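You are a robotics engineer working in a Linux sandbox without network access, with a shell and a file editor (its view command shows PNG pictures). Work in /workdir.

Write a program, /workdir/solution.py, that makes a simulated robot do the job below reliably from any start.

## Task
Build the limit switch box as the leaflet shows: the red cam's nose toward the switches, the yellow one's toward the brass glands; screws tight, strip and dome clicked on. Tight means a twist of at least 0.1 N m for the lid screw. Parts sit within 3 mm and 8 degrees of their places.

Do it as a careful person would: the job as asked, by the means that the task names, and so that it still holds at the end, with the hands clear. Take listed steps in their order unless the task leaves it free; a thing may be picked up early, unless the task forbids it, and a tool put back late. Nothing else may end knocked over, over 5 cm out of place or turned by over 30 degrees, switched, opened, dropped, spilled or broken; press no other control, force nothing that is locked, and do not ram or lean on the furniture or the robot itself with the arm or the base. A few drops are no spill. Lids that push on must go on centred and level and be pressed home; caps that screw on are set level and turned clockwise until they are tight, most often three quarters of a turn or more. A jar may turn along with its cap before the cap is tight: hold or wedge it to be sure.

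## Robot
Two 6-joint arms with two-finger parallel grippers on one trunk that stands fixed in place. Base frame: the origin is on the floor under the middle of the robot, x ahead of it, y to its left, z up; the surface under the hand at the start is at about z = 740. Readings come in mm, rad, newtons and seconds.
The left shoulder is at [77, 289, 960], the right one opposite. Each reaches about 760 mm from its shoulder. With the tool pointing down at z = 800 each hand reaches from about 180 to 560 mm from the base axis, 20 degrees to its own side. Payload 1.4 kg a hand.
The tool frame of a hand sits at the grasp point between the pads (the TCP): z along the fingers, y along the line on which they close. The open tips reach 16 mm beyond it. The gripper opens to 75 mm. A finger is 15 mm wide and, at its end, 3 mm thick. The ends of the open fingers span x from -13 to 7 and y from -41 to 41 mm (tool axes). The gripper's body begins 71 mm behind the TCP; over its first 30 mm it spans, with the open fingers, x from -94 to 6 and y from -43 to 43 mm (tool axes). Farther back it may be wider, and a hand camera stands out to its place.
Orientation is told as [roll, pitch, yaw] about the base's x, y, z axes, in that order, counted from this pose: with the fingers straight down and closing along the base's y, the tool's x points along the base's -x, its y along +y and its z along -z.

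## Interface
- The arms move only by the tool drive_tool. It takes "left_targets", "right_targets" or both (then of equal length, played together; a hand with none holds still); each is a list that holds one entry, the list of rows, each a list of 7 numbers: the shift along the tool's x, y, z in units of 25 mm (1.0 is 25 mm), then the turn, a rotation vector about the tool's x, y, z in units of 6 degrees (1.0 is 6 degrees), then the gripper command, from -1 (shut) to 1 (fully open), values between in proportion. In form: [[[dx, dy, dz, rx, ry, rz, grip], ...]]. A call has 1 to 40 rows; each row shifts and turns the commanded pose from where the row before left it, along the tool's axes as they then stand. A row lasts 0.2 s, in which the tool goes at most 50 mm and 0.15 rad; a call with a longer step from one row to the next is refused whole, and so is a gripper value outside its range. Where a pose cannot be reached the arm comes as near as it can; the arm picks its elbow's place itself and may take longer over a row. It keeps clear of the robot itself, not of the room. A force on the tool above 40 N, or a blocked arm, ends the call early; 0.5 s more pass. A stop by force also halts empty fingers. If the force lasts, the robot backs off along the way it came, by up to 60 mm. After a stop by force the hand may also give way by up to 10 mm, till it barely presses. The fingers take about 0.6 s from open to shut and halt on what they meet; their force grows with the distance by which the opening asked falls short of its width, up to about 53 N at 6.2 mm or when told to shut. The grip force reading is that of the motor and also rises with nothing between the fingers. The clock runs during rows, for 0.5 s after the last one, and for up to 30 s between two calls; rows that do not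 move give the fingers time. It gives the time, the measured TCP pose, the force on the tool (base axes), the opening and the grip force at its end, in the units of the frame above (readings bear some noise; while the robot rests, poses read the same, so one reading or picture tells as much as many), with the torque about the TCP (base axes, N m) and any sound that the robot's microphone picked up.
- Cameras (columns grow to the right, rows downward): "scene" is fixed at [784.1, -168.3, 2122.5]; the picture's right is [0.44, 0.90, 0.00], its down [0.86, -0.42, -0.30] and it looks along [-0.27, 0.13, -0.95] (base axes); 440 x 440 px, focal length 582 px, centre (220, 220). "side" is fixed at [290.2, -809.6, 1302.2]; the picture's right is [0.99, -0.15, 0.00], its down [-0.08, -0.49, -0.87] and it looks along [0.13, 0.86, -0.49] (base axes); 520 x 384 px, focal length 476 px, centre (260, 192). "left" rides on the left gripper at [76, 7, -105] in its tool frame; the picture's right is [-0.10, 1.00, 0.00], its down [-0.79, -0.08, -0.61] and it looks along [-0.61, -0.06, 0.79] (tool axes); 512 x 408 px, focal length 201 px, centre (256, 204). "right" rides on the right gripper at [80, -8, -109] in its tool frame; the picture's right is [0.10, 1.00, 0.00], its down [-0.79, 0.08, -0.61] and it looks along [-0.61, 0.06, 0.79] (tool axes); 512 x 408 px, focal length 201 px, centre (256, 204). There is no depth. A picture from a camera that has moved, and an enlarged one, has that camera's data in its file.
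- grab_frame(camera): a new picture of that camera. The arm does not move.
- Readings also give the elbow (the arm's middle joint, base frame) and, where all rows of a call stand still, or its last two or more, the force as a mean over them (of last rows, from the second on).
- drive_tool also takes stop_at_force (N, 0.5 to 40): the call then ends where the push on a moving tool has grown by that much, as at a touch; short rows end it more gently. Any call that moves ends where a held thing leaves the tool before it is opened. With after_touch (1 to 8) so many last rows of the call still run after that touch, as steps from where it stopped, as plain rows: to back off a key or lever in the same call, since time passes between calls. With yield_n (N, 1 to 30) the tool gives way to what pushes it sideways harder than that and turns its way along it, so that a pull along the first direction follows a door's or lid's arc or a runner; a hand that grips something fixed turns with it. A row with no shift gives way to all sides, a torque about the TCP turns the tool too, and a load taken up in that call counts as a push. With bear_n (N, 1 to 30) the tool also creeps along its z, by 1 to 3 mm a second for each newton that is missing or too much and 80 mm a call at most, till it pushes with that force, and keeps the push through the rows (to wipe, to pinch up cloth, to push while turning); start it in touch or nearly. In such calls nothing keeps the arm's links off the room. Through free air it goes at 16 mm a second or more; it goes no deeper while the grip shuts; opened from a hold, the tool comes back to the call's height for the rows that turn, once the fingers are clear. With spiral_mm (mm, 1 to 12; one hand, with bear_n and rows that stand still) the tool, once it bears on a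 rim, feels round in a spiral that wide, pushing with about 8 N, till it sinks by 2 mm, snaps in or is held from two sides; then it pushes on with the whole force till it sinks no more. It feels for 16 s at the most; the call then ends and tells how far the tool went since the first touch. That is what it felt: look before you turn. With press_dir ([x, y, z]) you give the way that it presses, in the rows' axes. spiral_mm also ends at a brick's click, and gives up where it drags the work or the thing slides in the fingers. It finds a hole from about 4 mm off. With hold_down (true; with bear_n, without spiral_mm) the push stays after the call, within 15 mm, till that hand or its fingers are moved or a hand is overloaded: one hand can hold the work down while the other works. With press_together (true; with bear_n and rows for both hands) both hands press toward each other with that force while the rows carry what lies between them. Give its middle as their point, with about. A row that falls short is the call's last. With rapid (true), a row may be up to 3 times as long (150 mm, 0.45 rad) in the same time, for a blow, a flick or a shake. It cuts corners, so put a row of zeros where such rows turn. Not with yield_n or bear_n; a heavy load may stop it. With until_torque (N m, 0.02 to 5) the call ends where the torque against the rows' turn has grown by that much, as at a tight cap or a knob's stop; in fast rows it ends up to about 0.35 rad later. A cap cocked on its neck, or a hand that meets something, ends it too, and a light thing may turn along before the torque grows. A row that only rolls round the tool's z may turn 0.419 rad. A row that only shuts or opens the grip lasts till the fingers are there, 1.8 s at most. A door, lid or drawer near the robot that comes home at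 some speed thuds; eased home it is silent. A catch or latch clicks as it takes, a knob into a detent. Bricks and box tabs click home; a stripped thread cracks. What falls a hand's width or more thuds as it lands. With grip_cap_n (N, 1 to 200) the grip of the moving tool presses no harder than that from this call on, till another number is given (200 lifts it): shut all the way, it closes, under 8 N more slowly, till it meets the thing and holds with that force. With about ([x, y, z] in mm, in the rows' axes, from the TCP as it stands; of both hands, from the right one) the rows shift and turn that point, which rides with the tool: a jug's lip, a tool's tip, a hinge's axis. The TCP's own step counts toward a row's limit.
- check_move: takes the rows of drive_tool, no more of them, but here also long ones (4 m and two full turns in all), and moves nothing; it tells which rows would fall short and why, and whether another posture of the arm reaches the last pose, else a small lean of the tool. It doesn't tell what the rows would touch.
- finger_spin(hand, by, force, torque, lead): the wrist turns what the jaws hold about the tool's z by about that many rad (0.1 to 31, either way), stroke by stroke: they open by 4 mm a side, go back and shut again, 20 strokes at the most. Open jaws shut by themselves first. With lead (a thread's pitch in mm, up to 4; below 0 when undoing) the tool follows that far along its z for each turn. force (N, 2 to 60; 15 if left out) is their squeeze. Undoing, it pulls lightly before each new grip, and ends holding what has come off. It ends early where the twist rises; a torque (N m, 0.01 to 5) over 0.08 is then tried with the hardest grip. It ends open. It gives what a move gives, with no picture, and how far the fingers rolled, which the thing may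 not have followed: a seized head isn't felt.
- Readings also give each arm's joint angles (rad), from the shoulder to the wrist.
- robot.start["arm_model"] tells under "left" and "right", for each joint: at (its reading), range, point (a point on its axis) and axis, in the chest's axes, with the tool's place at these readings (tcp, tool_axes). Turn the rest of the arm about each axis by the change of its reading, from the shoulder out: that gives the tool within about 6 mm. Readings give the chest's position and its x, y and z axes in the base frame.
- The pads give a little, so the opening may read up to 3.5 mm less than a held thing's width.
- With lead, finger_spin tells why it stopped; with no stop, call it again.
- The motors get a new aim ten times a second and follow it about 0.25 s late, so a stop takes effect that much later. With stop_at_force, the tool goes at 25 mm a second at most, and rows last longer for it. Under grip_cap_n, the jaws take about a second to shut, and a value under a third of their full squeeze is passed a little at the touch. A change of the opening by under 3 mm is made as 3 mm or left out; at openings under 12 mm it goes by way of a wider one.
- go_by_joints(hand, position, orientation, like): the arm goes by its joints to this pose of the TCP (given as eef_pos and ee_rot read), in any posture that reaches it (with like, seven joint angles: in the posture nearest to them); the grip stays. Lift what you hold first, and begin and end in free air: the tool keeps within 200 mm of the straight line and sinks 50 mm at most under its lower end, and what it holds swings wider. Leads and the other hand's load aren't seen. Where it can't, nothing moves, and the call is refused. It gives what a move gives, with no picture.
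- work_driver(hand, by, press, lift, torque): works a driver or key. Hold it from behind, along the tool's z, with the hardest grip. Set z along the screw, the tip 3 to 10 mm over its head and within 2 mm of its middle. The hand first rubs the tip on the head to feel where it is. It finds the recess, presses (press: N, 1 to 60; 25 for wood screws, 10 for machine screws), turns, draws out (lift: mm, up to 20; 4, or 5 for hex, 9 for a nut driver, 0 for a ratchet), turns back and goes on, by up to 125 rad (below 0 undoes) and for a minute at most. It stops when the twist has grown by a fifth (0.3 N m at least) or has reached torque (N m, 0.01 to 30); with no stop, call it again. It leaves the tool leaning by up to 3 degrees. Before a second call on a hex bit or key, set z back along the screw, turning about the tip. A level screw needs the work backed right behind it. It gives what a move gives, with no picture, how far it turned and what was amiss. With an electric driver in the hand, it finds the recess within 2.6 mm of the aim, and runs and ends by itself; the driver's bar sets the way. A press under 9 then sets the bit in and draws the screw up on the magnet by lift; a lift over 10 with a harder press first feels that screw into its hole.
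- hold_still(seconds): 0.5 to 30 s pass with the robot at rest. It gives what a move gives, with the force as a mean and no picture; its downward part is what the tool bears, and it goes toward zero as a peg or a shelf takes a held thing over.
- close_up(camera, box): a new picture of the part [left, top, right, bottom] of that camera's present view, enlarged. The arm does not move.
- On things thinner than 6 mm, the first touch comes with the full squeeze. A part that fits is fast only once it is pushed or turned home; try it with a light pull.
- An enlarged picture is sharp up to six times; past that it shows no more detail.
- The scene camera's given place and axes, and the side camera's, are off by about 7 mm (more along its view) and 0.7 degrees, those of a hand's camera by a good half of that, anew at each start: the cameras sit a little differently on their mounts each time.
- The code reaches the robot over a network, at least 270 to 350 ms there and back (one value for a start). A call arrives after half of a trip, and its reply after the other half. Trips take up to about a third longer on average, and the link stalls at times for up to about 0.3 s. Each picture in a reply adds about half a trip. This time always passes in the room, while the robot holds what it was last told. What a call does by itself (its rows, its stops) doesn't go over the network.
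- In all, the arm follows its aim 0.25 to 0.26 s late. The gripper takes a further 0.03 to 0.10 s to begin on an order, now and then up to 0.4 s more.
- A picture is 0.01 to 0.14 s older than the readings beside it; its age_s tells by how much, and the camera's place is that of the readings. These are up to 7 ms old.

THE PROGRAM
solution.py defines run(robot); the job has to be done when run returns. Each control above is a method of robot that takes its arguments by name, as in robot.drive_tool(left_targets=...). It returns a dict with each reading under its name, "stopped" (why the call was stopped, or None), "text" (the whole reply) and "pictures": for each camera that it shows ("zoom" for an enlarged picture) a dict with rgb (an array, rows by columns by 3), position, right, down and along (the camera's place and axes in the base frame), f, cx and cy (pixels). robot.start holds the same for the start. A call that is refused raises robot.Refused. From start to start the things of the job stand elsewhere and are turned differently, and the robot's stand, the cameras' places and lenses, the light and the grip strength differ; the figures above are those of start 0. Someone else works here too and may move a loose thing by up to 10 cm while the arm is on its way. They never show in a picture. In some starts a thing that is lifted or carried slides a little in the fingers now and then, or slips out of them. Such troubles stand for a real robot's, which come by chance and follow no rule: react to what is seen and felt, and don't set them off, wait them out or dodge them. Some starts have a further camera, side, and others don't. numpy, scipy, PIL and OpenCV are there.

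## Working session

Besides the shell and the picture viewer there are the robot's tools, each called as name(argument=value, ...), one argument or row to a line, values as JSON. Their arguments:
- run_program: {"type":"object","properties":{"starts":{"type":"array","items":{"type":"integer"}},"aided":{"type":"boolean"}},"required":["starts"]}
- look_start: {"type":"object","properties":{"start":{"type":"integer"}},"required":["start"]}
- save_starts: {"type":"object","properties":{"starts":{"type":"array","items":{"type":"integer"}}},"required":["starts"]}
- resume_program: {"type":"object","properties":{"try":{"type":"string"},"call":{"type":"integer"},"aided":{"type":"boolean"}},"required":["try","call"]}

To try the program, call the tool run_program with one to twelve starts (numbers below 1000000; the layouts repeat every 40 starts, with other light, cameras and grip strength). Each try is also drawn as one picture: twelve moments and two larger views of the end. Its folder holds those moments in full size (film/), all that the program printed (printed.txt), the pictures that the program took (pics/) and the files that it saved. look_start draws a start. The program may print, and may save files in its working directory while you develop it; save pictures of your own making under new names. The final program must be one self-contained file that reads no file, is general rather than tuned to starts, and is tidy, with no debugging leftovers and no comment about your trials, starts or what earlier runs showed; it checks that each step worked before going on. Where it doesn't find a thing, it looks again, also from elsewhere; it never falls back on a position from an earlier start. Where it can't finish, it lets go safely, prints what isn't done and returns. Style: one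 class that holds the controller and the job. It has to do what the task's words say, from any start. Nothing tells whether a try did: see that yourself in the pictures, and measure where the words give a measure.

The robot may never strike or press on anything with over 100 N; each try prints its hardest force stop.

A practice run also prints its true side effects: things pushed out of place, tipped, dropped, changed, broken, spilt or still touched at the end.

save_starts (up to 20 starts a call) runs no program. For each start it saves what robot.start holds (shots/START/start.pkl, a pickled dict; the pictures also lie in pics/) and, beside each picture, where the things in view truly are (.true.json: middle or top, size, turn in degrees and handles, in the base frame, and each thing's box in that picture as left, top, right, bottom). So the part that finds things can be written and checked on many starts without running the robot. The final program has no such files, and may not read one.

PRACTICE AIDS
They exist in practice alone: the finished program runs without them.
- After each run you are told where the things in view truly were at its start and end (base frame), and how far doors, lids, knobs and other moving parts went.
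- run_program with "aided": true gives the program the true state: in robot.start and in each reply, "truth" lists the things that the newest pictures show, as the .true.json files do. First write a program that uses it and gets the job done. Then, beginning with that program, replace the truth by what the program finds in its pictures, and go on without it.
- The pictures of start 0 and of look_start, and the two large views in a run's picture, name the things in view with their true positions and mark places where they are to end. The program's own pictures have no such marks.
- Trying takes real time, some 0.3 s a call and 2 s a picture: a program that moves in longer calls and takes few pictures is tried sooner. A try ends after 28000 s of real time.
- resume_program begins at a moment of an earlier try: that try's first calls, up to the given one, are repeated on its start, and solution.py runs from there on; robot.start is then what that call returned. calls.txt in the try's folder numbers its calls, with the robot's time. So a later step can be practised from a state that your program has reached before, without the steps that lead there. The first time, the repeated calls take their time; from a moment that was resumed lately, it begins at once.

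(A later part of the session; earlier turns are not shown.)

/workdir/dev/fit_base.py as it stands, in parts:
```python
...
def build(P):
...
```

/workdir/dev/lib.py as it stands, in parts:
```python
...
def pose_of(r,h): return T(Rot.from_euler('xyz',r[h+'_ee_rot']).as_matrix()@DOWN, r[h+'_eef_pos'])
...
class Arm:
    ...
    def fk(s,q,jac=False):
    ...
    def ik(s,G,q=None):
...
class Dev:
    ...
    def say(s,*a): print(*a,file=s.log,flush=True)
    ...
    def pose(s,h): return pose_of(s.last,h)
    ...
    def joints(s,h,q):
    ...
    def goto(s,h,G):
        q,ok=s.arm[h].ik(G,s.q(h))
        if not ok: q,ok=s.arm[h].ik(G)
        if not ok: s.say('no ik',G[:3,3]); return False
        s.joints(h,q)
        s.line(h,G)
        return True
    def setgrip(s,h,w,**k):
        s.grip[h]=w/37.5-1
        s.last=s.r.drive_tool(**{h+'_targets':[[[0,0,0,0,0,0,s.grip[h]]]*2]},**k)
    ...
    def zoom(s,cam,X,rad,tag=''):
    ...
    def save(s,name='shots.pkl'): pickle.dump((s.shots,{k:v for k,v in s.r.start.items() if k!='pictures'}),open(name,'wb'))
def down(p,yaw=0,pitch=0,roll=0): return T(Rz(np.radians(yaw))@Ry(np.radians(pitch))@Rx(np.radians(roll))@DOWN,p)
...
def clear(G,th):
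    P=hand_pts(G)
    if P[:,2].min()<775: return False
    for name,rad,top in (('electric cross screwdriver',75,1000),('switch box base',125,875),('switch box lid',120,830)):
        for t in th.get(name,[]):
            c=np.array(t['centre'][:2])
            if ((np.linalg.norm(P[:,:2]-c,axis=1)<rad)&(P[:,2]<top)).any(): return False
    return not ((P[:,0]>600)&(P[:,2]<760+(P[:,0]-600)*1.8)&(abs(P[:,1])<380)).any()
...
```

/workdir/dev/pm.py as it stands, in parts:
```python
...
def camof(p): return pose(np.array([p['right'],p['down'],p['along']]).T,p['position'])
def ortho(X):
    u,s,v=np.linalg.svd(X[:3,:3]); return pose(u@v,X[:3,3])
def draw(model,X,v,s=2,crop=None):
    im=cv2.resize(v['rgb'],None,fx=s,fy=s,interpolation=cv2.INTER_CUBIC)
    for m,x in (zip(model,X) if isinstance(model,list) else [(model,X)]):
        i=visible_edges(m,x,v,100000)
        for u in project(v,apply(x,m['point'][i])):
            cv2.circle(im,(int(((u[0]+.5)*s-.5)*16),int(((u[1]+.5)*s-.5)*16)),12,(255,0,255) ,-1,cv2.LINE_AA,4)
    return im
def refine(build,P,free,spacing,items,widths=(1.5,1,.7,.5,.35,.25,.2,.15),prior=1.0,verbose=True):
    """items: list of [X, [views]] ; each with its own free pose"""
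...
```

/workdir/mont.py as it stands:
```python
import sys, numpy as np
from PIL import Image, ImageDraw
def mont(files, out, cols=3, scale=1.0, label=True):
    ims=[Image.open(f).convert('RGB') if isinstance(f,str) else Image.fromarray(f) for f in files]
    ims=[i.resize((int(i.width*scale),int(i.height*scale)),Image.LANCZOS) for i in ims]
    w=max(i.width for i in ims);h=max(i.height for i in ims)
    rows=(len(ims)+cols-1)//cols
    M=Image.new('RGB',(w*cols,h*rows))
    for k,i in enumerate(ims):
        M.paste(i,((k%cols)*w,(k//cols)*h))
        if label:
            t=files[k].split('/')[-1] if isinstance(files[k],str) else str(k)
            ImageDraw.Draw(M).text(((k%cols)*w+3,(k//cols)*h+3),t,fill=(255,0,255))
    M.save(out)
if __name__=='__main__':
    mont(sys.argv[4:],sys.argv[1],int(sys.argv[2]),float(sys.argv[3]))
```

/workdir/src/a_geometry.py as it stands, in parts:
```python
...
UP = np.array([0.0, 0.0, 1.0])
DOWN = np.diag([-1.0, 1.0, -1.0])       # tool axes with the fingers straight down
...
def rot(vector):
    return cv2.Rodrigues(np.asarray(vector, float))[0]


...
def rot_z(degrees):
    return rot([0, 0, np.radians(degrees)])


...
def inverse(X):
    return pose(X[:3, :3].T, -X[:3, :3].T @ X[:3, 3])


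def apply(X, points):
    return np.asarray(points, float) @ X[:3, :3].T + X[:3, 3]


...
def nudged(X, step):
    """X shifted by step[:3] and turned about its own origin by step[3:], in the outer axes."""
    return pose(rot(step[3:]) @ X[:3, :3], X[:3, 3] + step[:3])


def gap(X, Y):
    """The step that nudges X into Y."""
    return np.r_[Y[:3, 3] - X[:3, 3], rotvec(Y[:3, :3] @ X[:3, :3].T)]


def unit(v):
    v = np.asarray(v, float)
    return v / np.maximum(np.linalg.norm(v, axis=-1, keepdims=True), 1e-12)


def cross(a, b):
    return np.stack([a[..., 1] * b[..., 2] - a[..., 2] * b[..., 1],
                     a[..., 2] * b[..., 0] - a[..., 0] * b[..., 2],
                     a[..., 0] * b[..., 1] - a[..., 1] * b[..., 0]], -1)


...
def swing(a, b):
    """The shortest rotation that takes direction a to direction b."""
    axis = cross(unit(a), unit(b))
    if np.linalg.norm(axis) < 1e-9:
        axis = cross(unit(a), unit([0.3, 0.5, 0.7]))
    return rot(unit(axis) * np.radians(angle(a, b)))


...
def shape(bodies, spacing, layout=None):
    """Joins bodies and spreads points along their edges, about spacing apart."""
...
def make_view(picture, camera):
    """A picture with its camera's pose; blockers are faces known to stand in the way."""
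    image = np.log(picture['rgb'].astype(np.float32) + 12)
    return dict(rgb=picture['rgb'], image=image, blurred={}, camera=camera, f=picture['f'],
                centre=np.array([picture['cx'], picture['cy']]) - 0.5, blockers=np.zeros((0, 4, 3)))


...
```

View /tmp/a.png

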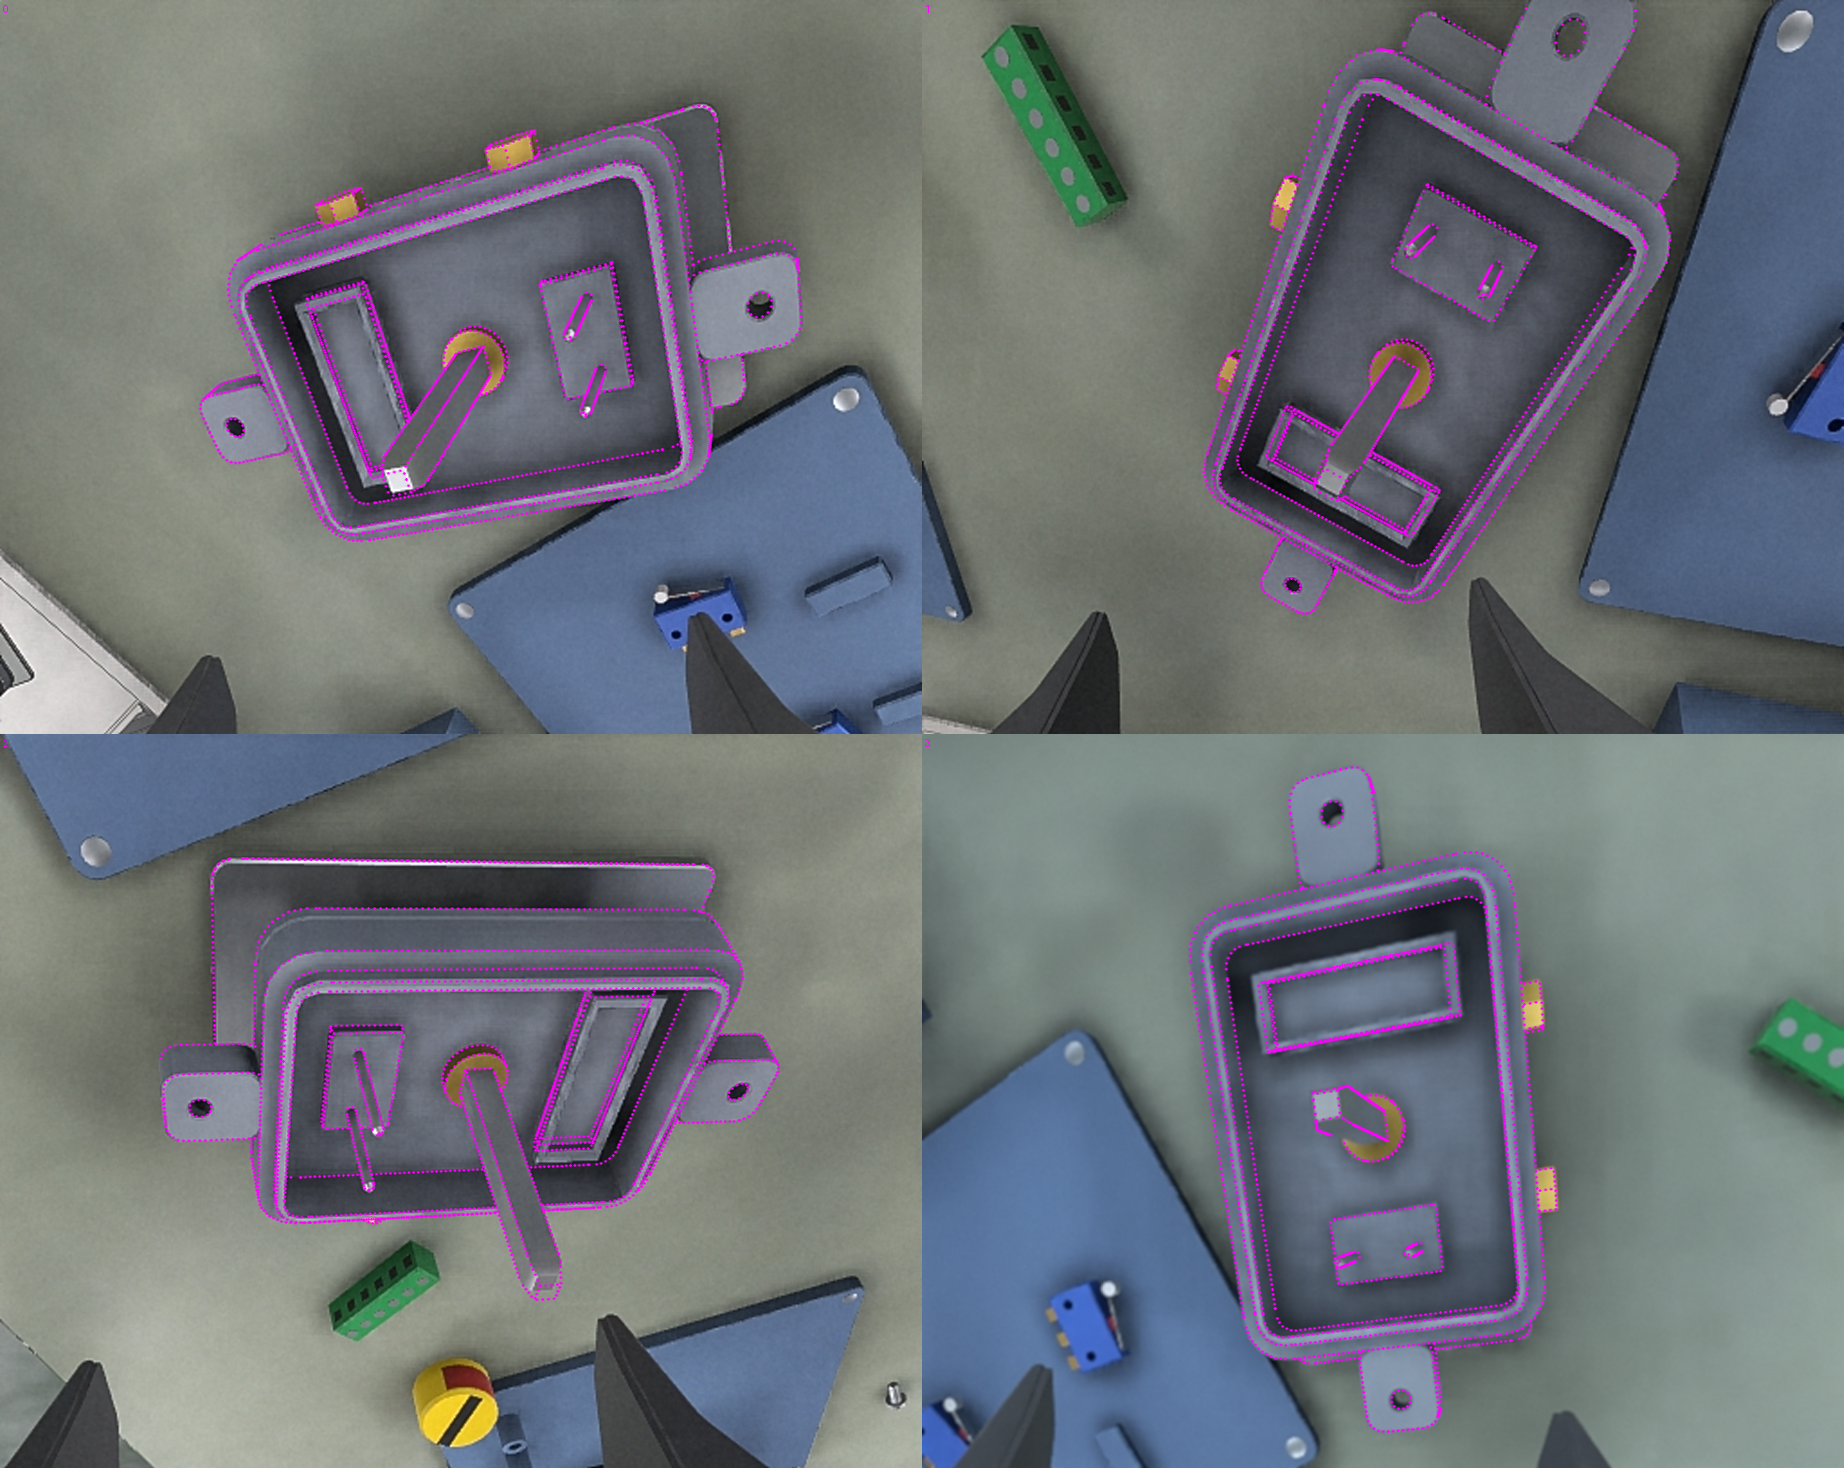

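```bash
cd /workdir/dev; export OMP_NUM_THREADS=1 OPENBLAS_NUM_THREADS=1; cat > kin1.py <<'EOF'
from fit_base import *
import lib
from scipy.optimize import least_squares
Q=pickle.load(open('base_P.pkl','rb'))
Q.update(top=110.8,shz=107,fz=0.2,pw=10.5,pz=38,piw=8,px=35)
old=pickle.load(open('/tmp/base0.pkl','rb')); k=0; items=[]
M=shape(build(Q),1.5)
for run in ('006_start7','006_start35'):
    S,st=pickle.load(open(f'/workdir/runs/{run}/shots.pkl','rb'))
    for p in S:
        if p['tag']!='base' or p['cam'] not in('left','right'): continue
        v=make_view(p,ortho(camof(p))); v['p']=p; v['run']=run; v['st']=st
        X,s=old[k]; k+=1
        if s>0.5: items.append([X,[v]])
Q=refine(build,Q,[k for k in Q if k not in('e1','fz')],1.5,items,widths=(1,.7,.5,.35,.25,.2))
pickle.dump(Q,open('base_P2.pkl','wb'))
out=[]
for X,(v,) in items:
    out.append(dict(run=v['run'],cam=v['p']['cam'],read=v['p']['read'],C=v['camera'],X=X,st=v['st']))
pickle.dump(out,open('/tmp/kin.pkl','wb'))
EOF
python3 kin1.py; cat > kin2.py <<'EOF'
from pm import *
import lib
from scipy.optimize import least_squares
np.set_printoptions(precision=2,suppress=True,linewidth=170)
D=pickle.load(open('/tmp/kin.pkl','rb'))
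for run in ('006_start7','006_start35'):
  for h in('left','right'):
    d=[x for x in D if x['run']==run and x['cam']==h]; st=d[0]['st']; A=lib.Arm(st,h)
    mounts=[inverse(lib.pose_of(x['read'],h))@x['C'] for x in d]
    mount=nudged(mounts[0],np.mean([gap(mounts[0],m) for m in mounts],0))
    t=[t for t in st['truth'] if t['name']=='switch box base'][0]
    R=rot_z(t['yaw']); B=pose(R,np.array([*t['centre'][:2],742.2])+R@[0,2.5,0])
    for x in d:
        x['T']=x['C']@inverse(mount); x['q']=A.ik(x['T'],np.array(x['read'][h+'_joint angles'])[lib.J6])[0]
        M,J,ax,P=A.fk(x['q'],True); com=apply(M,[-35,0,-110])
        mom=lambda j,p: ax[j]@np.cross(p-P[j],[0,0,-1])/300
        x['g']=np.array([0,mom(1,com)*.55+mom(1,P[3])*.3+mom(1,P[2])*.4,mom(2,com)*.55+mom(2,P[3])*.3,mom(3,com)*.55,mom(4,com)*.55,mom(5,com)*.55])
        x['obs']=inverse(x['X'])@x['C']
    raw=np.array([gap(x['C'],B@x['obs']) for x in d]); raw[:,3:]*=57.3
    print(run,h,len(d),'raw mean',raw.mean(0),'sd',raw.std(0))
    for mode in (0,1):
        def res(p):
            r=[]
            for x in d:
                C=A.fk(x['q']+np.radians(p[:6])+mode*np.radians(p[6:12])*x['g'])@nudged(mount,p[12:18]*[1,1,1,1/57.3,1/57.3,1/57.3])
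                O=nudged(B,[p[18],p[19],p[20],0,0,p[21]/57.3])
                e=gap(O,C@inverse(x['obs'])); r.append(e*[1,1,1,57.3*2,57.3*2,57.3*2])
            return np.r_[np.ravel(r),p[:12]/10,p[12:15]/10,p[15:18]/1,p[18:22]/1]
        s=least_squares(res,np.zeros(22),loss='soft_l1',f_scale=.5); r=s.fun[:6*len(d)].reshape(-1,6)
        print('  off',s.x[:6],'comp',s.x[6:12],'mount',s.x[12:18],'B',s.x[18:],'\n    sd',r.std(0)*[1,1,1,.5,.5,.5],'mad',np.median(abs(r),0)*1.48*[1,1,1,.5,.5,.5])
EOF
python3 kin2.py
```

```text
{'fx': 70.13, 'fy': 40.17, 'fz': 0.2, 'fr': 5.55, 'bx': 62.16, 'by': 44.15, 'br': 12.27, 'b0': 27.78, 'b1': 44.37, 'lx': 57.47, 'ly': 39.38, 'lr': 8.42, 'l1': 48.88, 'ix': 54.97, 'iy': 36.93, 'ir': 5.63, 'floor': 32.44, 'e1': 87.5, 'ey': 10.89, 'er': 5.17, 'e0': 32.66, 'ez': 43.79, 'hx': 78.08, 'hr': 2.84, 'padx': -33.04, 'padw': 9.59, 'pady': 15.74, 'padz': 35.66, 'pinx': -35.0, 'piny': 9.54, 'pinr': 1.41, 'pinz': 66.75, 'bushr': 9.01, 'bushz': 36.2, 'sh': 4.03, 'shz': 106.07, 'sht': 2.88, 'top': 109.58, 'px': 35.46, 'pw': 11.25, 'py': 27.52, 'pz': 34.97, 'piw': 8.12, 'piy': 25.09, 'gx': 24.03, 'gz': 35.33, 'gr': 6.48, 'gy': 49.12}
006_start7 left 26 raw mean [-3.56  2.15  1.88  0.01  0.68  2.86] sd [5.1  3.96 1.69 0.46 0.49 0.18]
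  off [-0.38  0.06  0.55 -0.3  -0.1   1.94] comp [ 0.  0. -0.  0. -0. -0.] mount [ 0.49 -1.38 -4.8   0.18  0.22  0.01] B [ 1.3  -0.25 -0.01 -0.69] 
    sd [0.63 0.73 0.83 0.15 0.12 0.12] mad [0.53 0.84 0.85 0.35 0.16 0.15]
  off [-0.36 -0.91  0.79 -0.32 -0.13  1.97] comp [-0.    0.44  0.05  2.31  2.85  0.7 ] mount [ 0.35 -1.36 -3.53  0.17  0.26  0.01] B [ 0.26 -0.08  0.01 -0.68] 
    sd [0.56 0.72 0.81 0.12 0.14 0.12] mad [0.49 0.69 0.61 0.23 0.23 0.16]
006_start7 right 22 raw mean [-2.64 -0.62 -1.36 -0.93 -0.06 -1.55] sd [2.8  3.58 4.21 1.2  0.51 0.24]
  off [-0.11  0.37  0.31 -0.17  0.69  1.15] comp [-0.  0.  0.  0. -0. -0.] mount [ 4.38 -1.57 -3.07  0.21  0.12  0.04] B [0.55 0.37 0.15 0.12] 
    sd [0.73 1.21 0.77 1.11 0.17 0.2 ] mad [0.67 1.11 0.76 0.23 0.27 0.15]
  off [-0.1  -0.49 -0.16 -0.18  0.7   1.14] comp [-0.    0.42  0.94 -0.37  1.32 -0.06] mount [ 4.28 -1.57 -2.42  0.21  0.15  0.04] B [0.18 0.14 0.18 0.15] 
    sd [0.75 1.22 0.78 1.09 0.18 0.2 ] mad [0.69 1.13 0.55 0.21 0.29 0.15]
006_start35 left 26 raw mean [-6.03  4.53  5.9  -2.18 -0.24  1.98] sd [3.81 5.2  4.62 0.54 0.37 0.27]
  off [-0.98  0.08  0.11 -1.67 -1.72  1.29] comp [ 0.  0. -0.  0. -0.  0.] mount [ 3.92 -2.28 -7.3   0.21  0.49  0.04] B [ 8.8  -0.33 -0.09 -0.19] 
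    sd [0.52 1.11 0.51 0.17 0.13 0.15] mad [0.49 0.91 0.67 0.25 0.14 0.16]
  off [-0.81 -1.72  1.24 -1.85 -1.77  1.26] comp [-0.    0.73 -0.26  1.57  4.08  2.  ] mount [ 3.75 -2.33 -6.27  0.2   0.53  0.04] B [ 5.31 -0.3   0.22 -0.39] 
    sd [0.54 1.05 0.46 0.15 0.16 0.15] mad [0.45 0.61 0.43 0.13 0.18 0.18]
006_start35 right 7 raw mean [-0.23  4.65 -7.54 -0.54  0.36 -3.87] sd [4.4  1.48 3.06 0.42 0.66 0.2 ]
  off [-0.44  0.65 -0.33  1.52  1.13  3.72] comp [-0.  0.  0. -0. -0.  0.] mount [ 3.48  3.22  3.83  0.17 -0.02 -0.03] B [-0.01  0.02 -0.01 -0.21] 
    sd [1.71 1.26 1.45 0.33 0.43 0.14] mad [0.47 0.8  0.62 0.2  0.15 0.14]
  off [-0.31 -0.12  2.51  1.18  1.28  3.84] comp [-0.    0.42 -3.24  1.47 -2.17  0.22] mount [ 2.75  2.83  3.57  0.15  0.13 -0.03] B [-0.09 -0.04 -0.   -0.24] 
    sd [1.7  1.26 1.42 0.33 0.43 0.14] mad [0.5  0.59 0.59 0.1  0.09 0.14]
```

```bash
cd /workdir
cat > src/b_arm.py <<'EOF'


# ---------------------------------------------------------------- the arm
# Joints are counted alike for both arms: swing, shoulder, elbow, wrist pitch, wrist lean, roll.

def arm_geometry(model, chest):
    """Link lengths and joint limits out of the robot's arm model."""
    real = [0, 1, 3, 4, 5, 6]
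    at, limits, point, axis = (np.array(model[key], float)[real] for key in ('at', 'range', 'point', 'axis'))
    outward = cross(axis[1], UP)
    wrist = point[4] + axis[4] * ((point[5] - point[4]) @ axis[4])
    forearm = point[3] - point[2]
    side = -np.sign(axis[0, 2])
    sign, zero = np.array([-side, 1, 1, 1, side, side]), np.array([0, 0, 0, 0, np.pi / 2, 0])
    return dict(sign=sign, zero=zero, limits=np.sort((limits - zero[:, None]) * sign[:, None], 1),
                root=np.r_[point[0, :2], point[1, 2]] + chest, offset=(point[1] - point[0]) @ outward,
                upper=np.linalg.norm(point[2] - point[1]), fore=np.linalg.norm(forearm),
                bend=at[1] + at[2] - np.arctan2(forearm @ outward, forearm[2]),
                drop=np.linalg.norm(wrist - point[3]), wrist=np.array(model['tool_axes']) @ (wrist - model['tcp']))


def axis_turns(axis, angles):
    """Rotations about one coordinate axis, for an array of angles."""
    R = np.zeros(np.shape(angles) + (3, 3))
    i, j = (axis + 1) % 3, (axis + 2) % 3
    R[..., axis, axis] = 1
    R[..., i, i] = R[..., j, j] = np.cos(angles)
    R[..., j, i] = np.sin(angles)
    R[..., i, j] = -R[..., j, i]
    return R


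def poses(R, at):
    X = np.zeros(R.shape[:-2] + (4, 4))
    X[..., :3, :3], X[..., :3, 3], X[..., 3, 3] = R, at, 1
    return X


def forward(arm, q):
    """Tool poses and the places of shoulder, elbow, wrist pitch and wrist, for joint angles q."""
    q = np.asarray(q, float)
    pitch = q[..., 1] + q[..., 2] + q[..., 3]
    slant = np.stack([0 * pitch + np.pi / 2, q[..., 1], q[..., 1] + q[..., 2] - arm['bend'], pitch], -1)
    length = np.array([arm['offset'], arm['upper'], arm['fore'], arm['drop']])
    out, up = np.cumsum(length * np.sin(slant), -1), np.cumsum(length * np.cos(slant), -1)
    chain = arm['root'] + np.stack([out * np.cos(q[..., :1]), out * np.sin(q[..., :1]), up], -1)
    R = (axis_turns(2, q[..., 0]) @ axis_turns(1, pitch - np.pi) @ axis_turns(0, q[..., 4])
         @ axis_turns(2, q[..., 5]) @ DOWN)
    return poses(R, chain[..., 3, :] - R @ arm['wrist']), chain


def backward(arm, X):
    """Joint angles for tool poses X, and the room (rad) left to the nearest limit: below 0 out of reach."""
    wrist = X[..., :3, 3] + X[..., :3, :3] @ arm['wrist'] - arm['root']
    turn = np.arctan2(wrist[..., 1], wrist[..., 0])
    M = axis_turns(2, -turn) @ X[..., :3, :3] @ DOWN
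    lean, roll = -np.arcsin(np.clip(M[..., 1, 2], -1, 1)), np.arctan2(M[..., 1, 0], M[..., 1, 1])
    pitch = np.arctan2(M[..., 0, 2], M[..., 2, 2]) + np.pi
    out = np.hypot(wrist[..., 0], wrist[..., 1]) - arm['offset'] - arm['drop'] * np.sin(pitch)
    up = wrist[..., 2] - arm['drop'] * np.cos(pitch)
    a, b = arm['upper'], arm['fore']
    cosine = (out ** 2 + up ** 2 - a ** 2 - b ** 2) / (2 * a * b)
    fold = np.arccos(np.clip(cosine, -1, 1))
    shoulder = np.arctan2(out, up) - np.arctan2(b * np.sin(fold), a + b * np.cos(fold))
    elbow = fold + arm['bend']
    q = np.stack([turn, shoulder, elbow, pitch - shoulder - elbow, lean, roll], -1)
    room = np.minimum(q - arm['limits'][:, 0], arm['limits'][:, 1] - q).min(-1)
    return q, np.minimum(room, np.where(cosine < 1, 0.5 * (fold - 0.3), 0.85 - cosine))


def weight_moments(arm, q):
    """How hard the arm's own weight turns each joint, in rough units."""
    X, chain = forward(arm, q)
    hand = X[..., :3, 3] + X[..., :3, :3] @ [-35.0, 0, -110]
    side = axis_turns(2, q[..., 0])[..., :, 1]
    lean = (axis_turns(2, q[..., 0]) @ axis_turns(1, q[..., 1:4].sum(-1) - np.pi))[..., :, 0]

    def moment(axis, joint, *masses):
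        return sum(m * (axis * cross(p - chain[..., joint, :], -UP)).sum(-1) for m, p in masses) / 100

    elbow, wrist = chain[..., 1, :], chain[..., 2, :]
    return np.stack([0 * q[..., 0], moment(side, 0, (1, hand), (0.6, wrist), (0.9, elbow)),
                     moment(side, 1, (1, hand), (0.6, wrist)), moment(side, 2, (1, hand)),
                     moment(lean, 3, (1, hand)), moment(-X[..., :3, 2], 3, (1, hand))], -1)
EOF
cat > dev/lib2.py <<'EOF'
import sys; sys.path[:0]=['/workdir/dev','/workdir']
import pickle, numpy as np, cv2
exec(open('/workdir/src/a_geometry.py').read()); exec(open('/workdir/src/b_arm.py').read())
import lib
from lib import Dev, down, clear
def orbit2(d,h,X,rad,tag,th,want,dist=(120,170),wide=True,rng=np.random.default_rng(0),extra=None):
    A=arm_geometry(d.r.start['arm_model'][h],np.array(d.r.start['chest position']))
    toq=lambda j: j*A['sign']+A['zero']
    for az,el in want:
        best=None
        for k in range(600):
            a=np.radians(az+rng.normal()*10); e=np.radians(min(89,el+rng.normal()*4))
            v=np.array([np.cos(a)*np.cos(e),np.sin(a)*np.cos(e),np.sin(e)])
            ray=unit([rng.uniform(-.3,.3),rng.uniform(-.6,-.33),1])
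            C=pose(rot(v*rng.uniform(-3.14,3.14))@swing(ray,-v),X+v*rng.uniform(*dist))
            G=C@inverse(d.mount[h]); j,room=backward(A,G)
            if room<0.08 or not clear(G,th): continue
            j0=(d.q(h)-A['zero'])*A['sign']
            for lift in (0,860,920,980):
                ways=[j0]
                if lift:
                    for Y in (d.pose(h),G):
                        U=Y.copy(); U[2,3]=max(U[2,3],lift); jj,o=backward(A,U)
                        if o>.03: ways.append(jj)
                ways.append(j)
                if all(clear(forward(A,a+(b-a)*t)[0],th) for a,b in zip(ways,ways[1:]) for t in np.linspace(0.1,1,10)): best=ways[1:]; break
            if best: break
        if not best: d.say('none',tag,az,el); continue
        for j in best: d.joints(h,toq(j))
        if wide:
            p=d.zoom(h,X,rad*2+25,tag+'_wide')
        d.zoom(h,X,rad,tag)
EOF
python3 - <<'EOF'
import sys; sys.path[:0]=['dev']
from lib2 import *
S,st=pickle.load(open('runs/006_start7/shots.pkl','rb'))
for h in('left','right'):
    A=arm_geometry(st['arm_model'][h],np.array(st['chest position'])); print({k:np.round(v,3).tolist() for k,v in A.items()})
    E=[]
    for p in S:
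        j=(np.array(p['read'][h+'_joint angles'])[lib.J6]-A['zero'])*A['sign']; X=lib.pose_of(p['read'],h)
        E.append(np.r_[gap(forward(A,j)[0],X),backward(A,X)[0]-j])
    print(np.mean(E,0).round(4),np.std(E,0).round(4))
EOF
cat > solution.py <<'EOF'
import sys; sys.path.insert(0,'/workdir/dev')
from lib2 import *
def run(robot):
    d=Dev(robot)
    th={}
    for t in robot.start['truth']: th.setdefault(t['name'],[]).append(t)
    park={'left':down([200,450,980],60),'right':down([200,-450,980],-60)}
    W=[(180,88),(180,50),(90,50),(0,55),(270,50),(135,28),(225,28)]
    for h,o in (('left','right'),('right','left')):
        d.goto(o,park[o])
        for w in (0,30,75):
            d.setgrip(h,w); d.zoom(h,d.pose(h)[:3,3],50,'finger')
        B=np.array(th['switch box base'][0]['centre'],float); B[2]=790
        orbit2(d,h,B,100,'base',th,[(180,88),(180,45),(90,45),(270,45),(135,30),(225,30),(180,25),(0,70),(150,65),(210,65),(100,75),(260,75)],(170,260),False)
        orbit2(d,h,B+rot_z(th['switch box base'][0]['yaw'])@[35,0,-10],45,'pocket',th,[(180,88),(180,55),(90,55),(270,55)],(150,190),False)
        orbit2(d,h,B+rot_z(th['switch box base'][0]['yaw'])@[-20,0,20],50,'pins',th,[(180,70),(150,40),(210,40)],(150,190),False)
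        for name,rad in (('micro switch',30),('switch spacer',28),('red cam',30),('yellow cam',30),('terminal strip',40),('lid screw',24),('beacon drum',38),('clear dome',45),('switch box lid',110)):
            if name not in th: continue
            X=np.array(min(th[name],key=lambda t:t['centre'][2])['centre'],float)
            if (X[1]>0)!=(h=='left'): continue
            orbit2(d,h,X,rad,name,th,W,(130,180) if rad<50 else (200,260),False)
        d.goto(h,down([d.pose(h)[0,3]*.5+150,d.pose(h)[1,3],960]))
    d.save()
EOF
```

```text
{'sign': [-1.0, 1.0, 1.0, 1.0, 1.0, 1.0], 'zero': [0.0, 0.0, 0.0, 0.0, 1.571, 0.0], 'limits': [[-3.019, 2.583], [-1.536, 2.059], [0.035, 3.054], [-1.536, 1.536], [-1.536, 1.536], [-2.059, 2.059]], 'root': [60.0, 300.0, 960.1], 'offset': 19.957, 'upper': 263.974, 'fore': 252.258, 'bend': 0.24, 'drop': 74.012, 'wrist': [-44.009, -0.043, -166.219]}
[ 8.700e-03 -1.013e-01 -2.100e-02  5.000e-04  1.000e-04  2.000e-04
 -4.000e-04 -1.000e-04 -1.000e-04  0.000e+00  5.000e-04  6.000e-04] [0.1846 0.1783 0.2646 0.0008 0.0008 0.0009 0.0008 0.0011 0.0012 0.0009
 0.0007 0.0007]
{'sign': [1.0, 1.0, 1.0, 1.0, -1.0, -1.0], 'zero': [0.0, 0.0, 0.0, 0.0, 1.571, 0.0], 'limits': [[-2.583, 3.019], [-1.536, 2.059], [0.035, 3.054], [-1.536, 1.536], [-1.536, 1.536], [-2.059, 2.059]], 'root': [60.0, -300.0, 960.1], 'offset': 20.001, 'upper': 264.05, 'fore': 252.204, 'bend': 0.24, 'drop': 73.914, 'wrist': [-43.976, 0.061, -166.295]}
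[-1.771e-01 -3.890e-02 -1.936e-01 -4.000e-04  7.000e-04  0.000e+00
 -0.000e+00  1.000e-04  6.000e-04 -4.000e-04 -9.000e-04  1.000e-04] [0.288  0.2072 0.2291 0.0007 0.0014 0.0008 0.0005 0.0009 0.0016 0.0012
 0.0011 0.0008]
```

run_program(
  starts=[29,5,22],
  aided=true,
)

```text
start 29: the program ran to its end; ended at 421 s after 212 calls; force stops 0; side effects: none; picture: runs/008_start29/film.png
truly, at the start (base frame, mm): switch box base middle [465.0, 111.0, 796.0], turned -4.0 degrees; micro switch middle [405.0, 357.0, 753.0], turned -88.0 degrees; micro switch middle [389.0, 280.0, 758.0], turned -99.0 degrees; switch spacer middle [289.0, 239.0, 743.0], turned -3.0 degrees; red cam middle [494.0, 350.0, 756.0], turned -20.0 degrees; yellow cam middle [599.0, 159.0, 748.0], turned -30.0 degrees; switch box lid middle [632.0, -266.0, 774.0], turned -10.0 degrees; beacon drum middle [311.0, 5.0, 752.0], turned 163.0 degrees; terminal strip middle [288.0, 134.0, 748.0], turned -84.0 degrees; lid screw middle [362.0, -32.0, 744.0], turned 140.0 degrees; lid screw middle [406.0, 9.0, 744.0], turned -170.0 degrees; clear dome middle [320.0, -367.0, 755.0], turned -82.0 degrees; electric cross screwdriver middle [571.0, 324.0, 899.0], turned -88.0 degrees; way bar (green end pushed in: it drives in; red: o middle [567.0, 324.0, 848.0], slid to 5.0 (shut -5.0, open 5.0); electric cross screwdriver shaft middle [572.0, 324.0, 795.0], turned to 0.0 degrees (shut 0.0, open 360.0)
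truly, at the end (base frame, mm): switch box base middle [465.0, 111.0, 796.0], turned -4.0 degrees; micro switch middle [405.0, 357.0, 753.0], turned -88.0 degrees; micro switch middle [389.0, 280.0, 758.0], turned -99.0 degrees; switch spacer middle [289.0, 239.0, 743.0], turned -3.0 degrees; red cam middle [494.0, 350.0, 756.0], turned -20.0 degrees; yellow cam middle [599.0, 159.0, 748.0], turned -30.0 degrees; switch box lid middle [632.0, -266.0, 774.0], turned -10.0 degrees; beacon drum middle [311.0, 5.0, 752.0], turned 163.0 degrees; terminal strip middle [288.0, 134.0, 748.0], turned -84.0 degrees; lid screw middle [362.0, -32.0, 744.0], turned 140.0 degrees; lid screw middle [406.0, 9.0, 744.0], turned -170.0 degrees; clear dome middle [320.0, -367.0, 755.0], turned -82.0 degrees; small gland box middle [861.0, -419.0, 830.0], turned -86.0 degrees; small gland box middle [860.0, -415.0, 770.0], turned -91.0 degrees; electric cross screwdriver middle [575.0, 326.0, 899.0], turned -83.0 degrees; way bar (green end pushed in: it drives in; red: o middle [569.0, 325.0, 849.0], slid to 5.0 (shut -5.0, open 5.0)
truly, parts that move: way bar (green end pushed in: it drives in; red: o slides from -5 (shut) to 5 (open) mm: 5 at the start, 5 to 5 on the way, 5 at the end; electric cross screwdriver shaft turns from 0 (shut) to 360 (open) degrees: 0 at the start, -72.5 to 0 on the way, -72.5 at the end

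start 5: the program ran to its end; ended at 521 s after 257 calls; force stops 0; side effects: none; picture: runs/008_start5/film.png
truly, at the start (base frame, mm): switch box base middle [514.0, -165.0, 796.0], turned -50.0 degrees; micro switch middle [486.0, 153.0, 753.0], turned -111.0 degrees; micro switch middle [481.0, 93.0, 753.0], turned -116.0 degrees; switch spacer middle [613.0, 298.0, 743.0], turned 2.0 degrees; red cam middle [326.0, 85.0, 748.0], turned 161.0 degrees; yellow cam middle [338.0, 228.0, 748.0], turned -133.0 degrees; switch box lid middle [504.0, -409.0, 777.0], turned -108.0 degrees; beacon drum middle [374.0, -14.0, 752.0], turned -109.0 degrees; terminal strip middle [315.0, -219.0, 748.0], turned 81.0 degrees; lid screw middle [311.0, -281.0, 744.0], turned -129.0 degrees; lid screw middle [364.0, -507.0, 744.0], turned -174.0 degrees; clear dome middle [314.0, -443.0, 755.0], turned -118.0 degrees; electric cross screwdriver middle [618.0, 122.0, 899.0], turned -97.0 degrees; way bar (green end pushed in: it drives in; red: o middle [614.0, 122.0, 848.0], slid to 5.0 (shut -5.0, open 5.0); electric cross screwdriver shaft middle [619.0, 122.0, 795.0], turned to 0.0 degrees (shut 0.0, open 360.0)
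truly, at the end (base frame, mm): switch box base middle [514.0, -165.0, 796.0], turned -50.0 degrees; micro switch middle [529.0, 207.0, 753.0], turned -110.0 degrees; micro switch middle [481.0, 93.0, 753.0], turned -116.0 degrees; switch spacer middle [613.0, 298.0, 743.0], turned 2.0 degrees; red cam middle [326.0, 85.0, 748.0], turned 161.0 degrees; yellow cam middle [338.0, 228.0, 748.0], turned -133.0 degrees; switch box lid middle [504.0, -409.0, 777.0], turned -108.0 degrees; beacon drum middle [370.0, -17.0, 752.0], turned -110.0 degrees; terminal strip middle [315.0, -219.0, 748.0], turned 81.0 degrees; lid screw middle [311.0, -281.0, 744.0], turned -129.0 degrees; lid screw middle [364.0, -507.0, 744.0], turned -174.0 degrees; clear dome middle [314.0, -443.0, 755.0], turned -118.0 degrees
truly, parts that move: way bar (green end pushed in: it drives in; red: o slides from -5 (shut) to 5 (open) mm: 5 at the start, 5 to 5 on the way, 5 at the end; electric cross screwdriver shaft turns from 0 (shut) to 360 (open) degrees: 0 at the start, 0 to 0 on the way, 0 at the end

start 22: the program ran to its end; ended at 443 s after 244 calls; force stops 0; side effects: none; picture: runs/008_start22/film.png
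truly, at the start (base frame, mm): switch box base middle [476.0, 29.0, 796.0], turned -87.0 degrees; micro switch middle [348.0, 231.0, 753.0], turned -110.0 degrees; micro switch middle [296.0, 193.0, 753.0], turned -85.0 degrees; switch spacer middle [311.0, 150.0, 751.0], turned 116.0 degrees; red cam middle [206.0, 78.0, 748.0], turned -37.0 degrees; yellow cam middle [407.0, 198.0, 756.0], turned 141.0 degrees; switch box lid middle [487.0, -291.0, 777.0], turned -85.0 degrees; beacon drum middle [383.0, -362.0, 760.0], turned -52.0 degrees; terminal strip middle [380.0, -98.0, 748.0], turned 134.0 degrees; lid screw middle [578.0, -377.0, 744.0], turned -88.0 degrees; clear dome middle [360.0, -470.0, 755.0], turned -36.0 degrees; electric cross screwdriver middle [484.0, 210.0, 899.0], turned -85.0 degrees; way bar (green end pushed in: it drives in; red: o middle [479.0, 210.0, 848.0], slid to 5.0 (shut -5.0, open 5.0); electric cross screwdriver shaft middle [485.0, 210.0, 795.0], turned to 0.0 degrees (shut 0.0, open 360.0); leaflet middle [697.0, -122.0, 873.0], turned -85.0 degrees
truly, at the end (base frame, mm): switch box base middle [476.0, 29.0, 796.0], turned -87.0 degrees; micro switch middle [348.0, 231.0, 753.0], turned -110.0 degrees; micro switch middle [296.0, 193.0, 753.0], turned -85.0 degrees; switch spacer middle [311.0, 150.0, 751.0], turned 116.0 degrees; red cam middle [261.0, 54.0, 748.0], turned -40.0 degrees; yellow cam middle [407.0, 198.0, 756.0], turned 141.0 degrees; switch box lid middle [487.0, -291.0, 777.0], turned -85.0 degrees; beacon drum middle [383.0, -362.0, 760.0], turned -52.0 degrees; terminal strip middle [380.0, -98.0, 748.0], turned 134.0 degrees; lid screw middle [578.0, -377.0, 744.0], turned -88.0 degrees; lid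 screw middle [516.0, -166.0, 744.0], turned -54.0 degrees; clear dome middle [360.0, -470.0, 755.0], turned -36.0 degrees; electric cross screwdriver middle [484.0, 210.0, 899.0], turned -85.0 degrees; leaflet middle [697.0, -122.0, 873.0], turned -85.0 degrees
truly, parts that move: way bar (green end pushed in: it drives in; red: o slides from -5 (shut) to 5 (open) mm: 5 at the start, 5 to 5 on the way, 5 at the end; electric cross screwdriver shaft turns from 0 (shut) to 360 (open) degrees: 0 at the start, 0 to 0 on the way, 0 at the end
```

```bash
cd /workdir
python3 - <<'EOF'
import pickle
from mont import mont
from collections import Counter
A={}
for k in (29,5,22):
    S,st=pickle.load(open(f'runs/008_start{k}/shots.pkl','rb')); A[k]=S
    print(k,Counter((s['tag'],s['cam'][0]) for s in S))
g=lambda k,t:[s['rgb'] for s in A[k] if s['tag']==t]
mont(g(29,'micro switch')[:3]+g(22,'micro switch')[:3]+g(29,'switch spacer')[:2]+g(5,'red cam')[:4]+g(5,'yellow cam')[:4]+g(29,'terminal strip')[:4]+g(29,'beacon drum')[:3]+g(29,'lid screw')[:2],'/tmp/a.png',5,0.75)
EOF
```

```text
29 Counter({('base', 'l'): 12, ('base', 'r'): 8, ('switch spacer', 'l'): 7, ('clear dome', 'r'): 7, ('micro switch', 'l'): 6, ('terminal strip', 'l'): 6, ('beacon drum', 'l'): 6, ('switch box lid', 'r'): 6, ('red cam', 'l'): 4, ('lid screw', 'r'): 4, ('finger', 'l'): 3, ('pins', 'l'): 3, ('finger', 'r'): 3, ('pins', 'r'): 1})
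5 Counter({('base', 'r'): 11, ('red cam', 'l'): 7, ('yellow cam', 'l'): 7, ('terminal strip', 'r'): 7, ('lid screw', 'r'): 7, ('beacon drum', 'r'): 7, ('clear dome', 'r'): 7, ('base', 'l'): 6, ('micro switch', 'l'): 6, ('switch box lid', 'r'): 6, ('switch spacer', 'l'): 4, ('finger', 'l'): 3, ('finger', 'r'): 3, ('pins', 'r'): 3, ('pins', 'l'): 1})
22 Counter({('base', 'l'): 10, ('base', 'r'): 10, ('switch spacer', 'l'): 7, ('red cam', 'l'): 7, ('beacon drum', 'r'): 7, ('clear dome', 'r'): 7, ('micro switch', 'l'): 6, ('switch box lid', 'r'): 6, ('terminal strip', 'r'): 4, ('lid screw', 'r'): 4, ('finger', 'l'): 3, ('yellow cam', 'l'): 3, ('finger', 'r'): 3, ('pins', 'l'): 2, ('pins', 'r'): 1})
```

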